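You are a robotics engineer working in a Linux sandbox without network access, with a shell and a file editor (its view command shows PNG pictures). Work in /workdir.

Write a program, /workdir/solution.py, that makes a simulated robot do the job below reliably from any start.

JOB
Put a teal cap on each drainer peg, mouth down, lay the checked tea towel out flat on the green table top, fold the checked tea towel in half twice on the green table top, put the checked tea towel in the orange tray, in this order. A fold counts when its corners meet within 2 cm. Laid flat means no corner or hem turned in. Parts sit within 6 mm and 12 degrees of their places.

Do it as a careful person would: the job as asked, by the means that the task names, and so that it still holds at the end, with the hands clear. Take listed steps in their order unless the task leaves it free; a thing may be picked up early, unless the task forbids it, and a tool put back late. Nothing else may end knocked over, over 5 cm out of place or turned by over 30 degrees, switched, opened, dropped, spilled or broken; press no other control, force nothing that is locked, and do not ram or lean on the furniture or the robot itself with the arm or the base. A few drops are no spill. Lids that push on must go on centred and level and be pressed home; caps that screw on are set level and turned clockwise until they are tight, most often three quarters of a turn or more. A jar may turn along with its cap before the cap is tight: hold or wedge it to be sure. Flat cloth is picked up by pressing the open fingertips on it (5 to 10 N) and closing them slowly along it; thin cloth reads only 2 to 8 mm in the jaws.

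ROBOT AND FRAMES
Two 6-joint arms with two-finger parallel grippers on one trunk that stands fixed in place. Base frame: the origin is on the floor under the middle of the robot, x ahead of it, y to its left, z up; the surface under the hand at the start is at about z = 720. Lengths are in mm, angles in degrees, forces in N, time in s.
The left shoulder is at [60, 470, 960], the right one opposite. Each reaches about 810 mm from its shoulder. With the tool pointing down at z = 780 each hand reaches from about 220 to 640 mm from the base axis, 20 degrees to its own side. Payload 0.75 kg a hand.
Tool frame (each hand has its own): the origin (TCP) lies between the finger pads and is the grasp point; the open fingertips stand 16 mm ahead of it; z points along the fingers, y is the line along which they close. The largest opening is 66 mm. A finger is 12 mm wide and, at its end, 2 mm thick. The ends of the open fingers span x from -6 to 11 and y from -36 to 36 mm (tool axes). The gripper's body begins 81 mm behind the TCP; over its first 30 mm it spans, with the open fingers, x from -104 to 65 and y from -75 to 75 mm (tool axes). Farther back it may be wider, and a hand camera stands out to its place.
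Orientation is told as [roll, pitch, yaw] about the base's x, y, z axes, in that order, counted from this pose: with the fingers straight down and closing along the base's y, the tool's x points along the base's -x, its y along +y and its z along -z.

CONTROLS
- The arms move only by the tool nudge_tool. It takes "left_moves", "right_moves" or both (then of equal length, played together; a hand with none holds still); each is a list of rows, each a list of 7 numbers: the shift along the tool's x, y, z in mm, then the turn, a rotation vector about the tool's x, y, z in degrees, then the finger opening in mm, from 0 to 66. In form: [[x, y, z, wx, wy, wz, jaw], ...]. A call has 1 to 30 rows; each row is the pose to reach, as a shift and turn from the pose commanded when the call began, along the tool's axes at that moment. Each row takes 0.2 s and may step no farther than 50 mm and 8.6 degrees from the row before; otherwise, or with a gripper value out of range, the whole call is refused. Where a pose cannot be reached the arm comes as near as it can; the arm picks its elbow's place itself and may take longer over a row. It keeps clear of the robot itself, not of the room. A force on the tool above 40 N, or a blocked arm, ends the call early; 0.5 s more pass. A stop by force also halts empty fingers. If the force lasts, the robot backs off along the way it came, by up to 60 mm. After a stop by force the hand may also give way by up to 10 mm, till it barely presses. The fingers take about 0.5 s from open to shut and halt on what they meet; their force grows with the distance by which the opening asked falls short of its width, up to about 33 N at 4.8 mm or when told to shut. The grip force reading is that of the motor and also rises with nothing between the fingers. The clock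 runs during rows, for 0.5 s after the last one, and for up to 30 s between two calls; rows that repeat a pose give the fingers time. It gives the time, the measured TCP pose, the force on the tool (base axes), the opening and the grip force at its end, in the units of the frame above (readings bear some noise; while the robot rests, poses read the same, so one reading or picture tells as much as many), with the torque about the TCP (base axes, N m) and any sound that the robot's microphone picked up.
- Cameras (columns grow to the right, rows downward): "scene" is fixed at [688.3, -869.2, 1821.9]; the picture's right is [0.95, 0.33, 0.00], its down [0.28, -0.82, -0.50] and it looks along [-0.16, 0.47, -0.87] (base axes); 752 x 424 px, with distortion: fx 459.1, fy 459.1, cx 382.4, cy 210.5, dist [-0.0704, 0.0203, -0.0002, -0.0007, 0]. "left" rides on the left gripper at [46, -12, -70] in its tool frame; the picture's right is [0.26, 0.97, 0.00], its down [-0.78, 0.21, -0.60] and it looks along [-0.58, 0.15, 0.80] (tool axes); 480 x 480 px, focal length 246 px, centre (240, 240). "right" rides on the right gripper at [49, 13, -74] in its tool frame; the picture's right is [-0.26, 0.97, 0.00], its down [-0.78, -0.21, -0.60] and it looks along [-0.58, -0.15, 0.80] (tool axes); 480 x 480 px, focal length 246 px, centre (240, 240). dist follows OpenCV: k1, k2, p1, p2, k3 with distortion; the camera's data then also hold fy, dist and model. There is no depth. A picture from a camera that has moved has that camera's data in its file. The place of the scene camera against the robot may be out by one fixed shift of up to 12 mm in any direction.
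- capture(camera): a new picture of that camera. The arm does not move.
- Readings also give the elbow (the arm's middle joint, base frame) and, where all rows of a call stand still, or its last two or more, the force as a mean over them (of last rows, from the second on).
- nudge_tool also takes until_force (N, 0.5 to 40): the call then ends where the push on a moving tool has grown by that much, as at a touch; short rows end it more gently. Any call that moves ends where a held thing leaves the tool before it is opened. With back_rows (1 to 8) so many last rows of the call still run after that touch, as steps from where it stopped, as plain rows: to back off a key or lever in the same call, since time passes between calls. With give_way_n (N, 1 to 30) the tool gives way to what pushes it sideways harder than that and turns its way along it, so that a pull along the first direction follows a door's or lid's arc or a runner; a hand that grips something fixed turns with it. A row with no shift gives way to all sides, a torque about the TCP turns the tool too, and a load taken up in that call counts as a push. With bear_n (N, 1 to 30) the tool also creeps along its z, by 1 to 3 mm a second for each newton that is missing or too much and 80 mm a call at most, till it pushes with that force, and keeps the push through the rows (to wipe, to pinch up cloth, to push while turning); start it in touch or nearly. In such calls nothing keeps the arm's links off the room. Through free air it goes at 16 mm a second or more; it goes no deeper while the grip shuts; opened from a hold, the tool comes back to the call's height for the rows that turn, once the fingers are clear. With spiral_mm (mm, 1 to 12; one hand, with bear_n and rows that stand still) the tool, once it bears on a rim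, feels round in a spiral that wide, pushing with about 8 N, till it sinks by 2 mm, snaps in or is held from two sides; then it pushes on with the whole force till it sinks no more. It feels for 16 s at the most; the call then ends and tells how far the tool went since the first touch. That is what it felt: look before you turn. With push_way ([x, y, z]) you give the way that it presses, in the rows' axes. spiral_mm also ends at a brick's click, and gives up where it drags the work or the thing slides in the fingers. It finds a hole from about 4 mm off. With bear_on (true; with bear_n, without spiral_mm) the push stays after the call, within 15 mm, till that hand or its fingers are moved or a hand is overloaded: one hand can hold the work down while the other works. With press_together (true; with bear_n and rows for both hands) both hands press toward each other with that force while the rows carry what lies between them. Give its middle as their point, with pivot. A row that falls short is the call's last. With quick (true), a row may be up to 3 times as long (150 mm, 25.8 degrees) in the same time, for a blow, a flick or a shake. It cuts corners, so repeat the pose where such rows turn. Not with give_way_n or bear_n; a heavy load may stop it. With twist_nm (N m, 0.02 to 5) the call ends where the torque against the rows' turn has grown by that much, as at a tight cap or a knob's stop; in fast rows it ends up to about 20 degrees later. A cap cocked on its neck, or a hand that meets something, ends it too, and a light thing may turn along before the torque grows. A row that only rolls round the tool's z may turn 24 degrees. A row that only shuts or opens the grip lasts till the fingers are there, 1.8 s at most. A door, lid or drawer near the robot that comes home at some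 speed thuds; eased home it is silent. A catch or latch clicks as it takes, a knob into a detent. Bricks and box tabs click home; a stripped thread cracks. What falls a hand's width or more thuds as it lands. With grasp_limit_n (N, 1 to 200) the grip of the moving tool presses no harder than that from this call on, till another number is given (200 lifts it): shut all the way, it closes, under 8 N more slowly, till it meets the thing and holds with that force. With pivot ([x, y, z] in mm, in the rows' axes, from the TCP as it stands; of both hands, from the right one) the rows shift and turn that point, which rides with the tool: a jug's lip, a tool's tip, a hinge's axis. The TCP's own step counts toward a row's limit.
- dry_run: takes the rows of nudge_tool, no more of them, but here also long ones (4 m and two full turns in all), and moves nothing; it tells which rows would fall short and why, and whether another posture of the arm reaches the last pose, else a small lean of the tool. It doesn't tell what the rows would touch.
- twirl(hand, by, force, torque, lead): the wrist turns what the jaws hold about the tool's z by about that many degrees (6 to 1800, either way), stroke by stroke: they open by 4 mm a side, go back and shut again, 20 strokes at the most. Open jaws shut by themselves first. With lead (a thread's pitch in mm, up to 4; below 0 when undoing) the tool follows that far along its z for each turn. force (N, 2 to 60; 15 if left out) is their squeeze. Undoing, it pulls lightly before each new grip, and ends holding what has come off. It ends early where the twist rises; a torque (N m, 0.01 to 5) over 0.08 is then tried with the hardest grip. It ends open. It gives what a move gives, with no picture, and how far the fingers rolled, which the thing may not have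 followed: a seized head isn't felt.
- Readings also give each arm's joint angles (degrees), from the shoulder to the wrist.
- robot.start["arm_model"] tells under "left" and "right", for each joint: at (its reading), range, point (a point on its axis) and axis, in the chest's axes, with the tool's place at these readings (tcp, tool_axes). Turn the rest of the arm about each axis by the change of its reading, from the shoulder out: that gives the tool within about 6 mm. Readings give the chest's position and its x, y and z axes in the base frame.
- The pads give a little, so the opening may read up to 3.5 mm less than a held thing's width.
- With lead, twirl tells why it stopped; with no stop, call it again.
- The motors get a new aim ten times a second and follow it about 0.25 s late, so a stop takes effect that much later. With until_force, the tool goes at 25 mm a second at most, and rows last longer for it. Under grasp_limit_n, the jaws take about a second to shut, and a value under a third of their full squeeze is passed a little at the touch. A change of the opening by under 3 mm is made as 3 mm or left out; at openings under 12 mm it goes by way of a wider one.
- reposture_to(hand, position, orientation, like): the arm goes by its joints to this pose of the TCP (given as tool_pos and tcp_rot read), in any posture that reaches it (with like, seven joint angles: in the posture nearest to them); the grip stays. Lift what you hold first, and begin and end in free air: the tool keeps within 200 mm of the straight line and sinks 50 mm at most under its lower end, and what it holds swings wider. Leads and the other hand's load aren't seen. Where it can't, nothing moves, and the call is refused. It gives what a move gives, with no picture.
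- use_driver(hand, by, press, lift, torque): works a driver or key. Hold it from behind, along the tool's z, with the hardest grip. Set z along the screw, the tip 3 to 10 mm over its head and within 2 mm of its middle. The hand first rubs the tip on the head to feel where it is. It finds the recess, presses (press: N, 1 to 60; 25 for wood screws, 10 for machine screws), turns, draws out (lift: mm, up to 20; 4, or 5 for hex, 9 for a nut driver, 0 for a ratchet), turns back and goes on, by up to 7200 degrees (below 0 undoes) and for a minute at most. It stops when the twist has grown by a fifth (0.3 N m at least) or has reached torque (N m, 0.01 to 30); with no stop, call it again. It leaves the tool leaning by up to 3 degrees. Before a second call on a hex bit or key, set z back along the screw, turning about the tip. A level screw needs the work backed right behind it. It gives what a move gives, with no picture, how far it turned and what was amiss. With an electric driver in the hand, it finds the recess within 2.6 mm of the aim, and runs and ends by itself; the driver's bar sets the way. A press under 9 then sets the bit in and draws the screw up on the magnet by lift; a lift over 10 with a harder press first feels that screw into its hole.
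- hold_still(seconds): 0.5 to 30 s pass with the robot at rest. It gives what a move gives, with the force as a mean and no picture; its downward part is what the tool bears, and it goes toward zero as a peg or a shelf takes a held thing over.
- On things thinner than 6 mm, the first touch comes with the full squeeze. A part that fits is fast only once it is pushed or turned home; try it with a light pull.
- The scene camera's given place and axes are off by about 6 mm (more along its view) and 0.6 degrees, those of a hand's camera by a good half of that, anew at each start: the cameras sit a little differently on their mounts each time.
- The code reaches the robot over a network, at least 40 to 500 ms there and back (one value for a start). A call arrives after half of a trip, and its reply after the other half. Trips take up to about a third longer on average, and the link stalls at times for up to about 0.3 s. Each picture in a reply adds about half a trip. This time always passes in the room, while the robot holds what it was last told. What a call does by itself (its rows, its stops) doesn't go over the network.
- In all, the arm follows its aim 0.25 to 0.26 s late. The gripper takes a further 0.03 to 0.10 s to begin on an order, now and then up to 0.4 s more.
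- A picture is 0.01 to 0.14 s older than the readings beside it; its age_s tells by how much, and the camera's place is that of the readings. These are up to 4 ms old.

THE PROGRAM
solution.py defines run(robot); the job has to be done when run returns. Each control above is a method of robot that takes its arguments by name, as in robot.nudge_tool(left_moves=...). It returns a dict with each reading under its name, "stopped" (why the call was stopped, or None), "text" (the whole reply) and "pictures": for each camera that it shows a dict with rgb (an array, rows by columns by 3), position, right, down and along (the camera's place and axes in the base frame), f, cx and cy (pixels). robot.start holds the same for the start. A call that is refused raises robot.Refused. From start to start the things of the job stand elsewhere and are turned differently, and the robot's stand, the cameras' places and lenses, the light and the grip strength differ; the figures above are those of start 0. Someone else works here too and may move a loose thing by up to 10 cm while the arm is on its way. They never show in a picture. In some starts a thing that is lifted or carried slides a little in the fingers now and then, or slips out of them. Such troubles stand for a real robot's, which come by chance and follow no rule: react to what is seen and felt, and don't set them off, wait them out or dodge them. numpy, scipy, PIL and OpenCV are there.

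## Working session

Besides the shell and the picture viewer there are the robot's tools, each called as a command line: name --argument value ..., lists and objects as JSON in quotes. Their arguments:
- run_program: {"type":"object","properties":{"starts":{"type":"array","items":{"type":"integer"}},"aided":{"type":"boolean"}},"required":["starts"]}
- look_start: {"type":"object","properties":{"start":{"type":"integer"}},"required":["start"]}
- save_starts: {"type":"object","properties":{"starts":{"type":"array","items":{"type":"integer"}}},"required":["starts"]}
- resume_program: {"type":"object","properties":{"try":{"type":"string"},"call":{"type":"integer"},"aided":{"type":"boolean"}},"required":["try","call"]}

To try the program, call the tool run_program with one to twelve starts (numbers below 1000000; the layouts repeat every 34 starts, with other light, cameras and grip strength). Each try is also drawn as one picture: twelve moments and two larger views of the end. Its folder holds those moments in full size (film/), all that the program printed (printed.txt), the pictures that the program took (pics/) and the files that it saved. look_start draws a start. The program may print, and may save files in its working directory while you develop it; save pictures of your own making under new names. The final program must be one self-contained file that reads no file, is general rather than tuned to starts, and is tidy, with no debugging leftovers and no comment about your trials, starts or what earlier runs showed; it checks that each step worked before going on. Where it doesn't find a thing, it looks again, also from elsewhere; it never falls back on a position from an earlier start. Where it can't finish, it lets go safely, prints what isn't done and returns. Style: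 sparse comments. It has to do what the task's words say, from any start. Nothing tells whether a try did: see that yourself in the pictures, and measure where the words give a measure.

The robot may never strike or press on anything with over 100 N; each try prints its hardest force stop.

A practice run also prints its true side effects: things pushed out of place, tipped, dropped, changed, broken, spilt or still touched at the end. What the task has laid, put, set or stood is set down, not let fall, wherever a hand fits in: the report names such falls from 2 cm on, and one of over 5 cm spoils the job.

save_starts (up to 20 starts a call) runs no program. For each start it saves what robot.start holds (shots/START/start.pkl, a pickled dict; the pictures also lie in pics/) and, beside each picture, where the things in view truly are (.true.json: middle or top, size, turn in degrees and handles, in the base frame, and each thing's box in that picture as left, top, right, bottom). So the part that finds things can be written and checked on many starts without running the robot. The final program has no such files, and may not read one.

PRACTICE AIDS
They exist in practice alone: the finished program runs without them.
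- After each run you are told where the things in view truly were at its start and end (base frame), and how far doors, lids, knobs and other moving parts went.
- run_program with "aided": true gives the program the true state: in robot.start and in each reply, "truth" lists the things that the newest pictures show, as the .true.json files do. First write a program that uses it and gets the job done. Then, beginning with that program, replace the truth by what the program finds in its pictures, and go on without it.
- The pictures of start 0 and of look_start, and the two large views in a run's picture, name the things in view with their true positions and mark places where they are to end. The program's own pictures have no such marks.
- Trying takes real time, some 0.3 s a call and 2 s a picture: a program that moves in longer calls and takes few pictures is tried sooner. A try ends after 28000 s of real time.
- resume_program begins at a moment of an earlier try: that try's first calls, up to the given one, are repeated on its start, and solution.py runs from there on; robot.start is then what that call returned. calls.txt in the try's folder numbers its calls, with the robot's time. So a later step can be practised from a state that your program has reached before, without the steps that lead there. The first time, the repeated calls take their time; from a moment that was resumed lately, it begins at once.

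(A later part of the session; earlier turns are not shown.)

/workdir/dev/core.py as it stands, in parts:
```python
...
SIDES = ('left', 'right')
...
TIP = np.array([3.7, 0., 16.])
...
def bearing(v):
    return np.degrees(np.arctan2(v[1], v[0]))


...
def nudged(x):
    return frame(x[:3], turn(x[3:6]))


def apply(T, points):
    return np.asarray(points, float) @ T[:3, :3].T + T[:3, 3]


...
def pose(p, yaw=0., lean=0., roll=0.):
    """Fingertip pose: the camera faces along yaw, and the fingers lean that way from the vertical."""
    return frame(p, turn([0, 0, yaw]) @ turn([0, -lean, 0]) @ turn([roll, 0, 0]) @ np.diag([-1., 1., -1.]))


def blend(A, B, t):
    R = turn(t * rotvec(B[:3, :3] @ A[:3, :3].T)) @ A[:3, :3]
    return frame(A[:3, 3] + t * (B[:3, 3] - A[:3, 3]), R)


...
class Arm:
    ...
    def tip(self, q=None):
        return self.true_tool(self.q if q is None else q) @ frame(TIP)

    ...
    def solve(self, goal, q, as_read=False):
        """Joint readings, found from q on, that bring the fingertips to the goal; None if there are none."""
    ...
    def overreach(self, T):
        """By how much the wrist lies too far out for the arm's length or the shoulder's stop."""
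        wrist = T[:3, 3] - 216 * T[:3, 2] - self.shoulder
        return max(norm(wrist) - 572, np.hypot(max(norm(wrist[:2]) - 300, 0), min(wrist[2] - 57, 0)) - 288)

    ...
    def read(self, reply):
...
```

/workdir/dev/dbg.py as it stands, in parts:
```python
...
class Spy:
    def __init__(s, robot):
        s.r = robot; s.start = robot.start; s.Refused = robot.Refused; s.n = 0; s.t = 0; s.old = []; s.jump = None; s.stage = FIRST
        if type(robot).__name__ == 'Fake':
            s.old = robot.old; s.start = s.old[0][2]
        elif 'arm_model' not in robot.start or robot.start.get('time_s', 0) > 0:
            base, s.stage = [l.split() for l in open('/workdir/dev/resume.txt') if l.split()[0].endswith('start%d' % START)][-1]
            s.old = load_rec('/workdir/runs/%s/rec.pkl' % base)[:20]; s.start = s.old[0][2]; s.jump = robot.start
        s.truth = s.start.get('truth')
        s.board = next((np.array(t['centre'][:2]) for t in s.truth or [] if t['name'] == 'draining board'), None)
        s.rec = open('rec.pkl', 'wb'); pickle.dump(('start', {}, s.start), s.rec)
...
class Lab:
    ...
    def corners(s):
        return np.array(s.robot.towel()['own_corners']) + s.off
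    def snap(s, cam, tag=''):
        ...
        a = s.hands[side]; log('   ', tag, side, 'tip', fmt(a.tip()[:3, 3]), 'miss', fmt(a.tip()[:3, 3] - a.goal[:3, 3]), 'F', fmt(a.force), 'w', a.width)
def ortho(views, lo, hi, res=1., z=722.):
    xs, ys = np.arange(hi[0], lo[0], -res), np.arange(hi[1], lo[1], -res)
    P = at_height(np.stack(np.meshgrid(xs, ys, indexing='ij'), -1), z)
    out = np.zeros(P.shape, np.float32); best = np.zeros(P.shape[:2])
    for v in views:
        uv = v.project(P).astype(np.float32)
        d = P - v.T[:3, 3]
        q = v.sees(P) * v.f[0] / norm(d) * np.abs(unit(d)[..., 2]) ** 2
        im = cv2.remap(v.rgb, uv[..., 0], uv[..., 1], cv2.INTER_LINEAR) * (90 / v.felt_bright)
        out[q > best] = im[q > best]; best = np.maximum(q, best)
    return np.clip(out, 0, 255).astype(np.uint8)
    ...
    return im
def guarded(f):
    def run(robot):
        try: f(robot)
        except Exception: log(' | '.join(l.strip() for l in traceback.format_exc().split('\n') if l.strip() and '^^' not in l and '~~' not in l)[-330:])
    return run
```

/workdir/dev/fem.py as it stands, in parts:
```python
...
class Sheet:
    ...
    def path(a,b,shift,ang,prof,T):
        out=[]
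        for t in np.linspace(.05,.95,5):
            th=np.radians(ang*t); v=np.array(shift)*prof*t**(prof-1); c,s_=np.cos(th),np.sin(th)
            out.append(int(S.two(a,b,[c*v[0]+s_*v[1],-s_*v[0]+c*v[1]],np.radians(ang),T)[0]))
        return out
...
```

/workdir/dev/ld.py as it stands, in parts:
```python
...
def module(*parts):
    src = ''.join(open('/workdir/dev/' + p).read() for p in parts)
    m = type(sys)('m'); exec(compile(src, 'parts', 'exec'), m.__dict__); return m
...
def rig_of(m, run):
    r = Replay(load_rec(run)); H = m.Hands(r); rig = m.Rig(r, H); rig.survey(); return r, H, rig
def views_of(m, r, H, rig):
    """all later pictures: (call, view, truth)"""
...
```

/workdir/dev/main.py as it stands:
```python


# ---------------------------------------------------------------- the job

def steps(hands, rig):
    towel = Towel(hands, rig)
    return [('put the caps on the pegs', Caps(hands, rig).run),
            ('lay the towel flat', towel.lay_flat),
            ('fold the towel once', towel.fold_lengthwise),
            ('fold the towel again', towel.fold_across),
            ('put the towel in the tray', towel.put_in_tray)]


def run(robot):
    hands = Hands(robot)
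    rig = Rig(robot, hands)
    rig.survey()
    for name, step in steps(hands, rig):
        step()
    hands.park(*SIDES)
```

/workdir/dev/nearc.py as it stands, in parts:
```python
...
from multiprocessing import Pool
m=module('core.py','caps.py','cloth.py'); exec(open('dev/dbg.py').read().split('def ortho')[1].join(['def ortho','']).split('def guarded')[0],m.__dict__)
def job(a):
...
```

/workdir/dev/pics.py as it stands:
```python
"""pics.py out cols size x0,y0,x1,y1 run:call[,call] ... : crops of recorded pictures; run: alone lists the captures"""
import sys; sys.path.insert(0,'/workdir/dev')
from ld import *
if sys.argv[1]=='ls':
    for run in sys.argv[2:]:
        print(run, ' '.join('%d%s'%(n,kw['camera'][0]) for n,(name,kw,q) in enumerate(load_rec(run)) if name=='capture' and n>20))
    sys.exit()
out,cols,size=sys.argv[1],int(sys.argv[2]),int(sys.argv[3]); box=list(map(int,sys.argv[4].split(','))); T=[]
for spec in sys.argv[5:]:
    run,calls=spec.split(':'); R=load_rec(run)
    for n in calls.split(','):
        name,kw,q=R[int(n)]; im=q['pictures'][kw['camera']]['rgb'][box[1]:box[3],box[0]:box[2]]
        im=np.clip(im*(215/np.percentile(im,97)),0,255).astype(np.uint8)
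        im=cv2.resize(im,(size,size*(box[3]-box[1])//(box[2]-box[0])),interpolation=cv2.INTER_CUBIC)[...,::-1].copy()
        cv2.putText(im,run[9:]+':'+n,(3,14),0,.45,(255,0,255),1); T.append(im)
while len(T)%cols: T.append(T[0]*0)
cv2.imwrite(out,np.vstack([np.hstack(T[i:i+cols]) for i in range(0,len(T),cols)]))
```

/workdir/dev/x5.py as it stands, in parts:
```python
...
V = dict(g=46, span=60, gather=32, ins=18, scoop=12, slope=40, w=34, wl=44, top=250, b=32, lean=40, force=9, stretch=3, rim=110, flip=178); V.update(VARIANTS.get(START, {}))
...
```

```bash
cd /workdir && python3 dev/pics.py v/m.png 5 380 110,80,350,320 030_start1:115 030_start2:100 030_start3:118 030_start8:92 030_start15:100 030_start1:117 030_start2:102 030_start3:120 030_start8:94 030_start15:102
```

```text
(no output)
```

View /workdir/v/m.png

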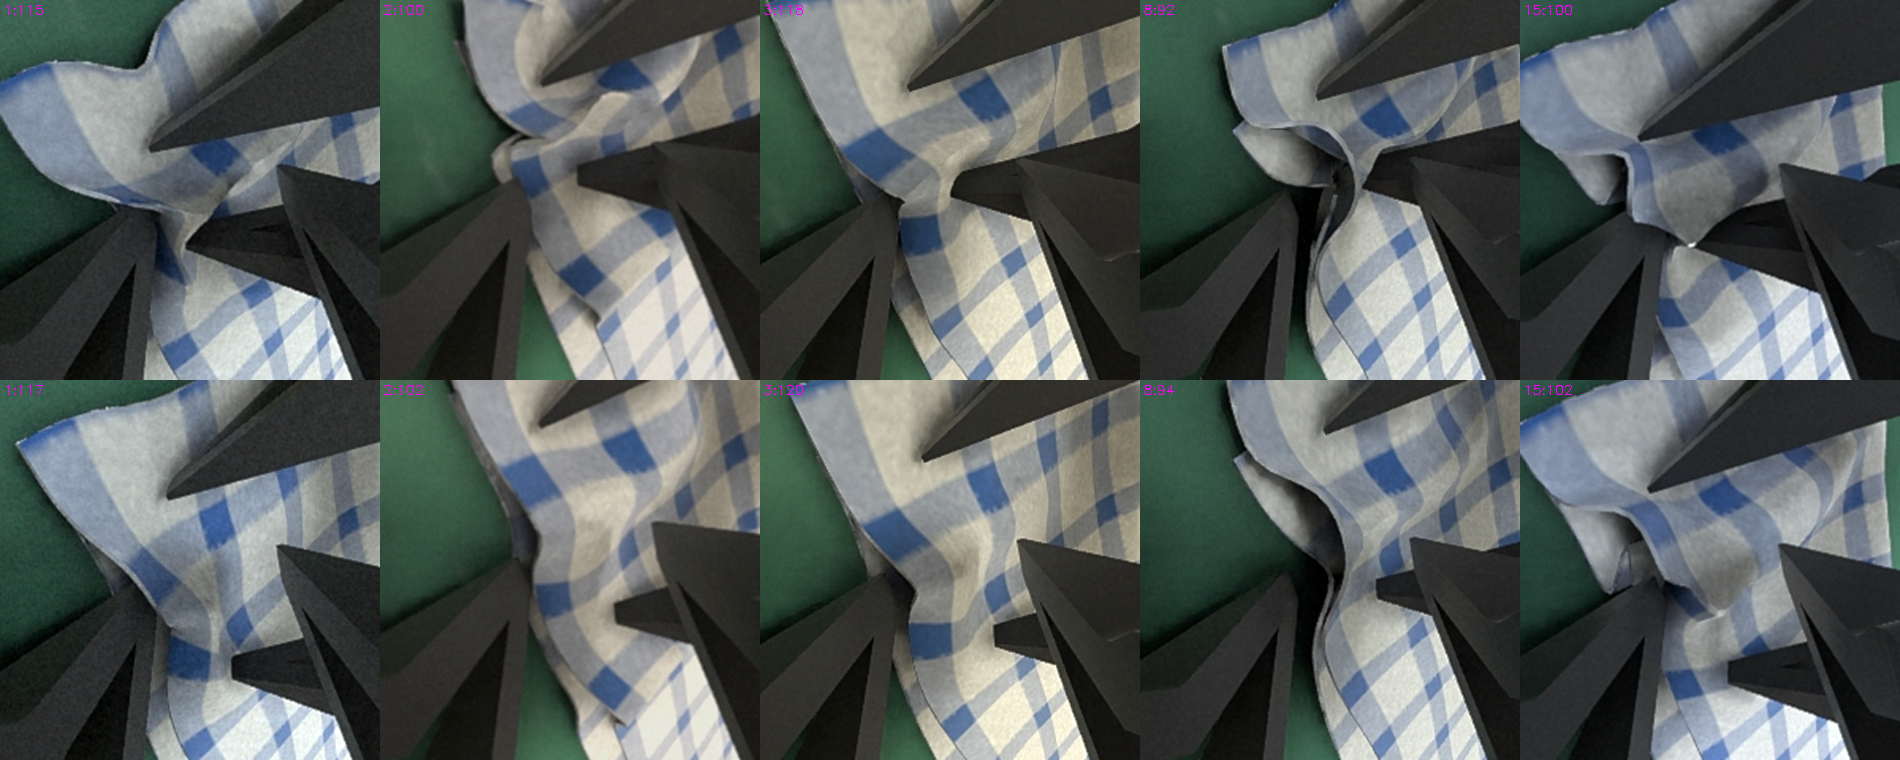

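```bash
cd /workdir
python3 dev/pics.py v/m.png 6 310 0,0,480,480 030_start8:113,114,116,117,119,120 030_start2:120,121,126,127,132,131
```

```text
(no output)
```

View /workdir/v/m.png

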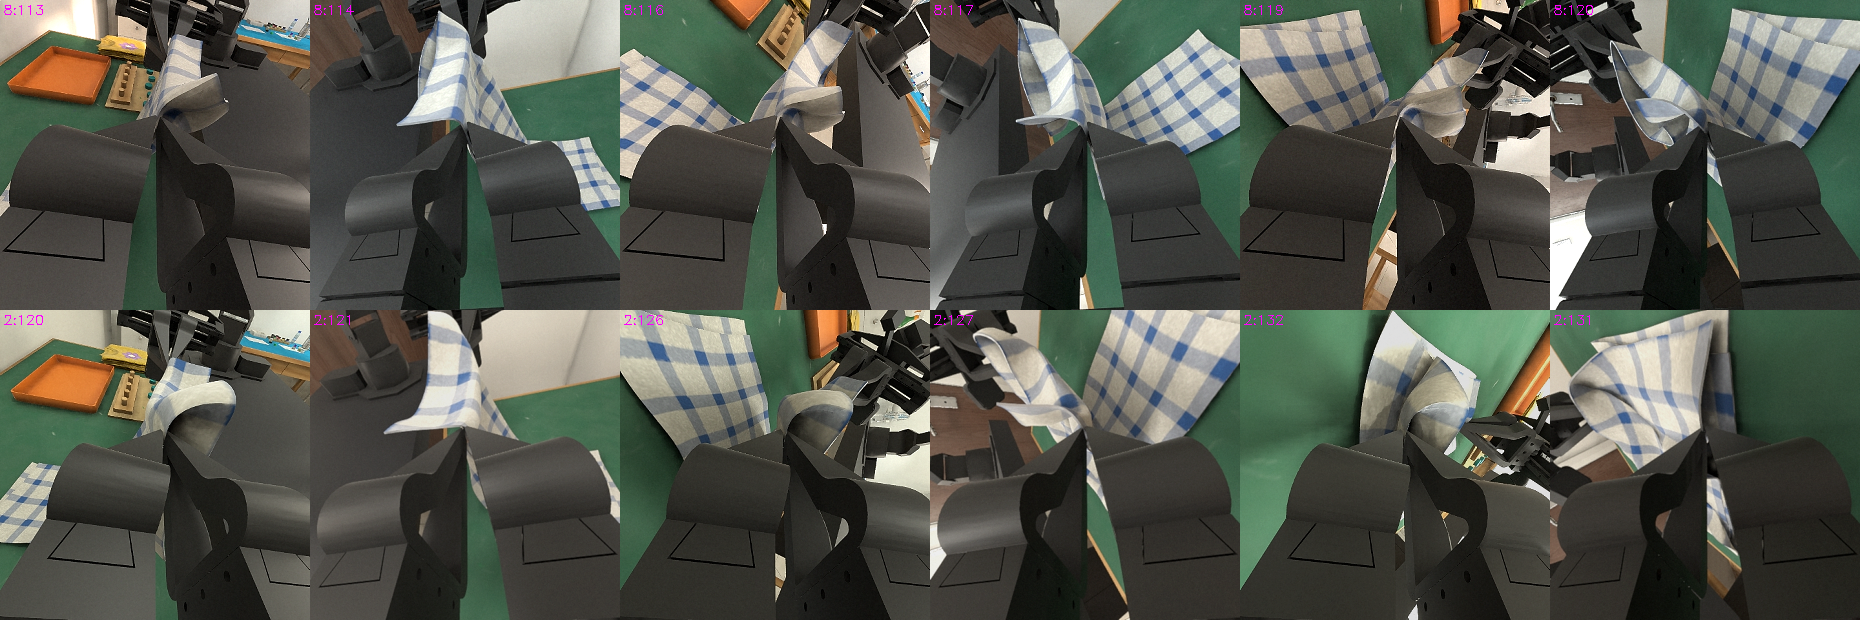

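```bash
cd /workdir && cat > dev/hems.py <<'E'
import sys; sys.path.insert(0,'/workdir/dev')
from ld import *
m=module('core.py','caps.py','cloth.py','main.py'); 
src=open('/workdir/dev/dbg.py').read(); exec(src[src.index('def ortho'):src.index('def guarded')], m.__dict__)
T=[]
for spec in sys.argv[1:]:
    run,calls=spec.split(':'); calls=list(map(int,calls.split(',')))
    r,H,rig=rig_of(m,run); r.R=r.R[:max(calls)+1]; V=[(v,t) for n,v,t in views_of(m,r,H,rig) if n in calls]
    C=np.array(next(t for t in V[-1][1] if 'towel' in t['name'])['own_corners']); c=C.mean(0)[:2]
    lo,hi=c-[40,250],c+[30,250]
    im=m.ortho([v for v,t in V],lo,hi,.3); T.append(im[:230,:1660,::-1]); print(run,np.round(C).tolist())
cv2.imwrite('v/m.png',np.vstack(T))
E
python3 dev/hems.py 030_start1:75,76 030_start2:75,76 030_start8:63,64 030_start15:61,62
```

```text
030_start1 [[469.0, -113.0, 721.0], [475.0, 349.0, 723.0], [474.0, 363.0, 721.0], [469.0, -99.0, 721.0]]
030_start2 [[473.0, -114.0, 721.0], [475.0, 348.0, 723.0], [475.0, 363.0, 721.0], [474.0, -100.0, 721.0]]
030_start8 [[465.0, -109.0, 721.0], [472.0, 351.0, 723.0], [473.0, 365.0, 721.0], [466.0, -97.0, 721.0]]
030_start15 [[467.0, -116.0, 721.0], [469.0, 345.0, 723.0], [469.0, 358.0, 721.0], [468.0, -104.0, 721.0]]
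```

View /workdir/v/m.png

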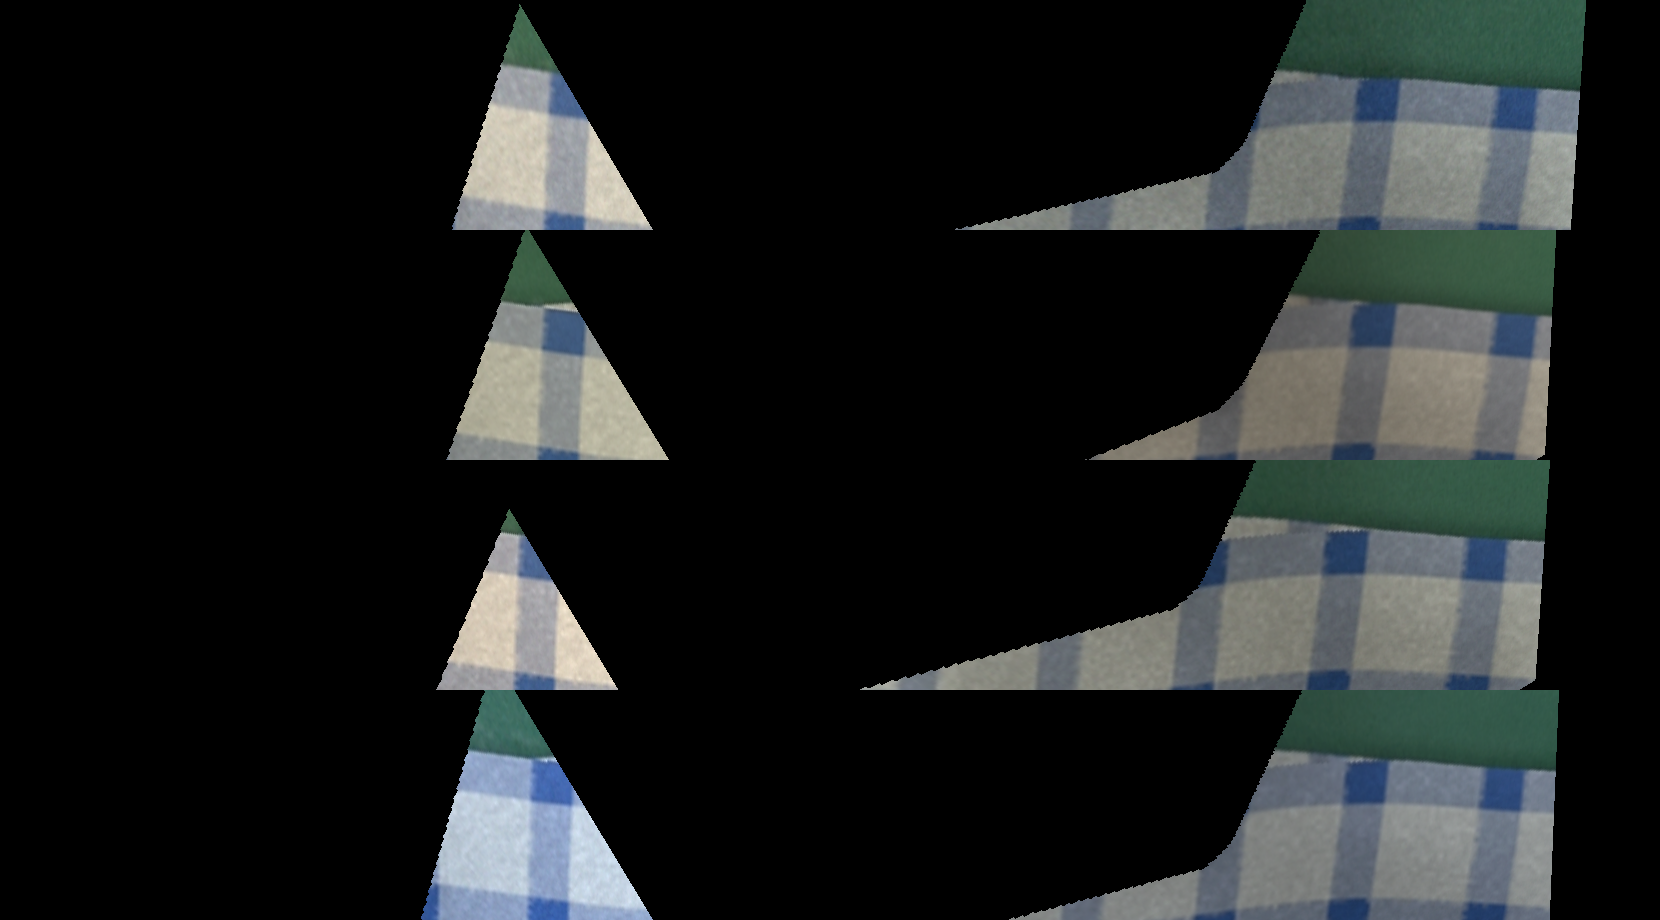

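```bash
cd /workdir && python3 dev/hems.py 030_start1:71,72 030_start8:59,60 030_start15:57,58 >/dev/null
```

```text
(no output)
```

View /workdir/v/m.png

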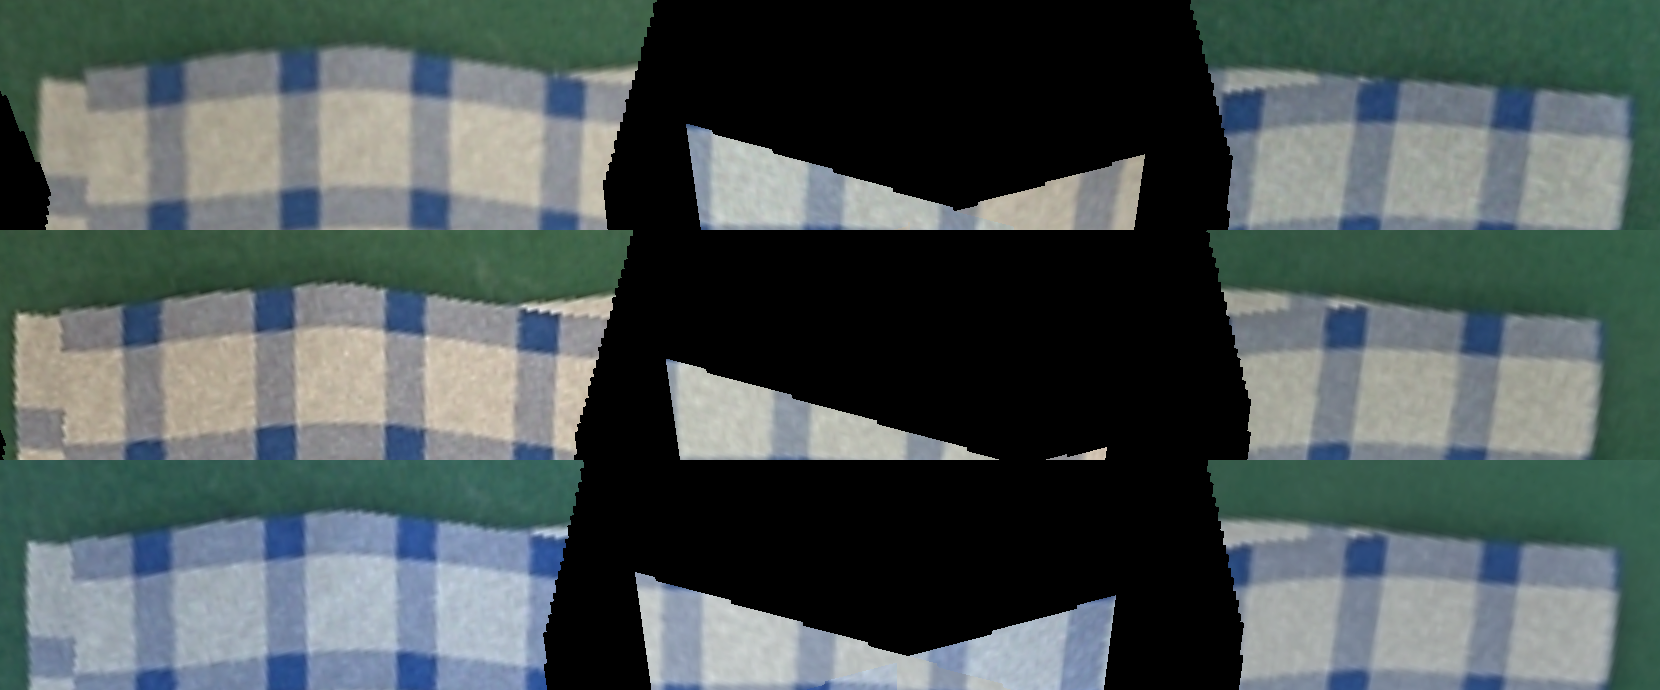

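```bash
cd /workdir && cat dev/fake2.py && cat > /tmp/k.py <<'E'
import sys; sys.path.insert(0,'/workdir/dev')
from ld import *
m=module('core.py','caps.py','cloth.py','main.py'); globals().update(m.__dict__)
np.set_printoptions(precision=0,suppress=True,linewidth=200)
r,H,rig=rig_of(m,'030_start1')
BODY = np.array(list(itertools.product((-104, 65), (-75, 75), (-81, -111))))
for s in SIDES: print(s,H[s].limits.tolist(),H[s].error[:6])
def asl(p,inward,slope,flip):
    k=np.sign(inward[1]); return pose(p, bearing(inward) - k * 90, 0, k * (90 - slope)) @ nudged([0, 0, 0, 0, 0, k * flip])
for s,k in zip(SIDES,(1,-1)):
  a=H[s]; a.limits=a.limits*0+[-400,400]
  for x,y in ((300,0),(470,0),(470,60),(540,0),(540,60)):
    out=[]
    for slope in (42,52):
      q=a.q; p=[x,y+k*62,732]
      for t in np.linspace(0,1,8): q=a.solve(blend(a.tip(),asl([400,y+k*62,850],np.array([0,-k]),slope,0),t),q)
      q0=a.solve(asl(p,np.array([0,-k]),slope,0),q)
      for f in np.linspace(0,180,10): q=a.solve(asl(p,np.array([0,-k]),slope,f),q) if q is not None else None
      out+=[q0,q if q is None else q[5].round(),round(a.overreach(asl(p,np.array([0,-k]),slope,0)))]
    print(s,x,y,*out)
for flip in (160,170,180,190):
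  print(flip,[round(apply(asl([0,0,10],np.array([0,1]),sl,flip),BODY-TIP)[:,2].min()) for sl in (35,40,45,50,55,60)])
E
python3 /tmp/k.py
```

```text
# offline kinematic test of fold_across + put_in_tray with ideal perception. usage: fake2.py TRY [angle]
import sys, os, runpy, numpy as np, pickle, traceback
base = sys.argv[1]; ang = float(sys.argv[2]) if len(sys.argv) > 2 else 8
d = '/tmp/fake_start' + base.split('start')[-1]; os.makedirs(d, exist_ok=True); os.chdir(d); os.system('rm -f *.txt *.jpg')
G = {}; exec(compile(open('/workdir/solution.py').read(), 'solution.py', 'exec'), G)
R = G['load_rec']('/workdir/runs/%s/rec.pkl' % base)
class Fake:
    Refused = RuntimeError
    def __init__(s):
        s.old = R[:20]; s.start = R[0][2]; s.t = 0
        s.arms = {k: G['Arm'](k, s.start) for k in G['SIDES']}
        s.last = dict([r[2] for r in s.old if 'left_width' in r[2]][-1])
        for a in s.arms.values(): a.read(s.last)
        s.lo = {k: np.full(6, 999.) for k in s.arms}; s.hi = {k: np.full(6, -999.) for k in s.arms}
    def capture(s, camera): return [r[2] for r in s.old if r[1].get('camera') == camera][-1]
    def nudge_tool(s, **k):
        for side, a in s.arms.items():
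            if side + '_moves' in k:
                T0 = a.chain(a.q)[0]; prev = np.zeros(6); assert len(k[side + '_moves']) <= 30; n = len(k[side + '_moves'])
                for r in k[side + '_moves']:
                    assert np.linalg.norm(np.array(r[:3]) - prev[:3]) <= 50 and 0 <= r[6] <= 66, r
                    assert np.linalg.norm(G['rotvec'](G['turn'](prev[3:6]).T @ G['turn'](r[3:6]))) <= 8.6, r
                    prev = np.array(r[:6]); q0 = a.q; a.q = a.solve(T0 @ G['nudged'](r), a.q, True)
                    if np.abs(a.q - q0).max() > 22: print('fast joint', side, q0.round(), a.q.round())
                    s.lo[side] = np.minimum(s.lo[side], a.q); s.hi[side] = np.maximum(s.hi[side], a.q)
                s.last[side + '_joint angles'] = np.insert(a.q, 2, 0); s.last[side + '_tool_pos'] = a.chain(a.q)[0][:3, 3]; s.last[side + '_width'] = max(r[6], 2.3)
        s.t += .2 * n + .7; s.last['stopped'] = None; s.last['text'] = ''
        return dict(s.last)
F = Fake(); spy = G['Spy'](F); G['SPY'].append(spy); H = G['Hands'](spy); rig = G['Rig'](spy, H)
cache = '/tmp/cal_%s.pkl' % base
if os.path.exists(cache):
    x, rig.tray = pickle.load(open(cache, 'rb')); rig.unpack(x); spy.n = 19
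    for a in H.arms.values(): a.read(F.last); a.aim = a.q.copy()
else:
    rig.survey(); pickle.dump((rig.packed(), rig.tray), open(cache, 'wb'))
tw = G['Towel'](H, rig); rect = G['rectangle']; print('near', round(tw.near), 'beside', round(tw.beside))
class C:
    def __init__(s, p): s.p = np.array(p, float); s.points = s.p[None, :2]
    def fit(s, size): return s.p.copy()
    def change(s, o): return 0
state = [C([400, tw.beside + 325, 90])]
def inspect(self, *a):
    x, y = np.clip(state[0].p[0] - 60, 320, 480), state[0].p[1]
    H.follow({s: [H[s].eased(G['pose'](p, 0, -10))] for s, p in (('left', [x, y + 140, 900]), ('right', [x, min(y - 140, -60), 900]))}, 40); return state[0]
T = G['Towel']; T.inspect = inspect; T.glance = lambda s: state[0]
sw = T.swivel
def swivel(self, cloth, place, goal, *a):
    sw(self, cloth, place, goal, *a); state[0] = C(goal + [0, 0, ang - 8])
T.swivel = swivel
def outline(self, size, cloth=None):
    p = state[0].p; a = G['wrap'](p[2], 90); return state[0], rect([*p[:2], a], size if abs(p[2]) < 45 else size[::-1])
T.outline = outline
class CC:
    def __init__(s, *a): pass
    def corners(s, a): return outline(0, G['STRIP'])[1]
G['Cloth'] = CC; T.edge = lambda s, c, p, w: p + 40 * w; rig.look = lambda k: None
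G['shot'] = G['top_shot'] = lambda *a, **k: None; T.far_end = lambda *a: [np.full(2, np.nan)] * 2
n = [0]
def tc():
    n[0] += 1; return outline(0, G['STRIP'])[1][[0, 1, 1, 0]] + [[0, 0], [-12, 0], [0, 0], [12, 0]] - [0 if n[0] == 1 else 200, 0]
G['true_corners'] = tc
try:
    tw.fold_across(); print('t', F.t); state[0] = C([440, tw.beside + 262, ang]); tw.put_in_tray(); print('t', F.t)
except Exception: print(traceback.format_exc()[-700:])
for k in F.lo: print(k, F.lo[k].round(), F.hi[k].round())
left [[-175.0, 175.0], [-104.0, 70.0], [2.0, 178.0], [-175.0, 175.0], [-105.0, 126.0], [-175.0, 175.0]] [-0.  0. -0. -1.  0.  2.]
right [[-175.0, 175.0], [-104.0, 70.0], [2.0, 178.0], [-175.0, 175.0], [-105.0, 126.0], [-175.0, 175.0]] [ 1. -0.  0. -4. -1.  4.]
left 300 0 [ 45.  39. 119. 117.  35. -66.] 112.0 -141 [ 48.  36. 116.  97.  24. -44.] 134.0 -156
left 470 0 [ 31.  53.  84.  76.  42. -30.] 148.0 -61 [ 34.  51.  81.  56.  39. -10.] 168.0 -63
left 470 60 [ 24.  49.  92.  77.  44. -38.] 140.0 -82 [ 27.  47.  90.  60.  40. -21.] 158.0 -89
left 540 0 [ 27.  63.  62.  63.  49. -15.] 163.0 -10 [30. 62. 57. 46. 49.  0.] 179.0 -10
left 540 60 [ 21.  58.  72.  65.  51. -24.] 154.0 -31 [ 24.  56.  69.  50.  49. -10.] 169.0 -35
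right 300 0 [ 44.  39. 119. 119.  37. -67.] 112.0 -141 [ 47.  36. 115.  99.  26. -44.] 134.0 -156
right 470 0 [ 29.  53.  83.  78.  43. -31.] 147.0 -61 [ 32.  52.  80.  59.  41. -12.] 167.0 -63
right 470 60 [ 35.  58.  72.  74.  41. -20.] 158.0 -33 [38. 57. 67. 53. 41.  1.] 180.0 -31
right 540 0 [ 26.  63.  61.  65.  51. -17.] 162.0 -10 [28. 63. 56. 49. 51. -1.] 178.0 -10
right 540 60 [31. 70. 45. 60. 51. -4.] 174.0 16 [33. 72. 36. 43. 56. 12.] 190.0 19
160 [-22, -10, 3, 15, 28, 40]
170 [-10, 1, 13, 25, 36, 48]
180 [4, 15, 26, 36, 46, 57]
190 [-4, 8, 19, 30, 41, 52]
```

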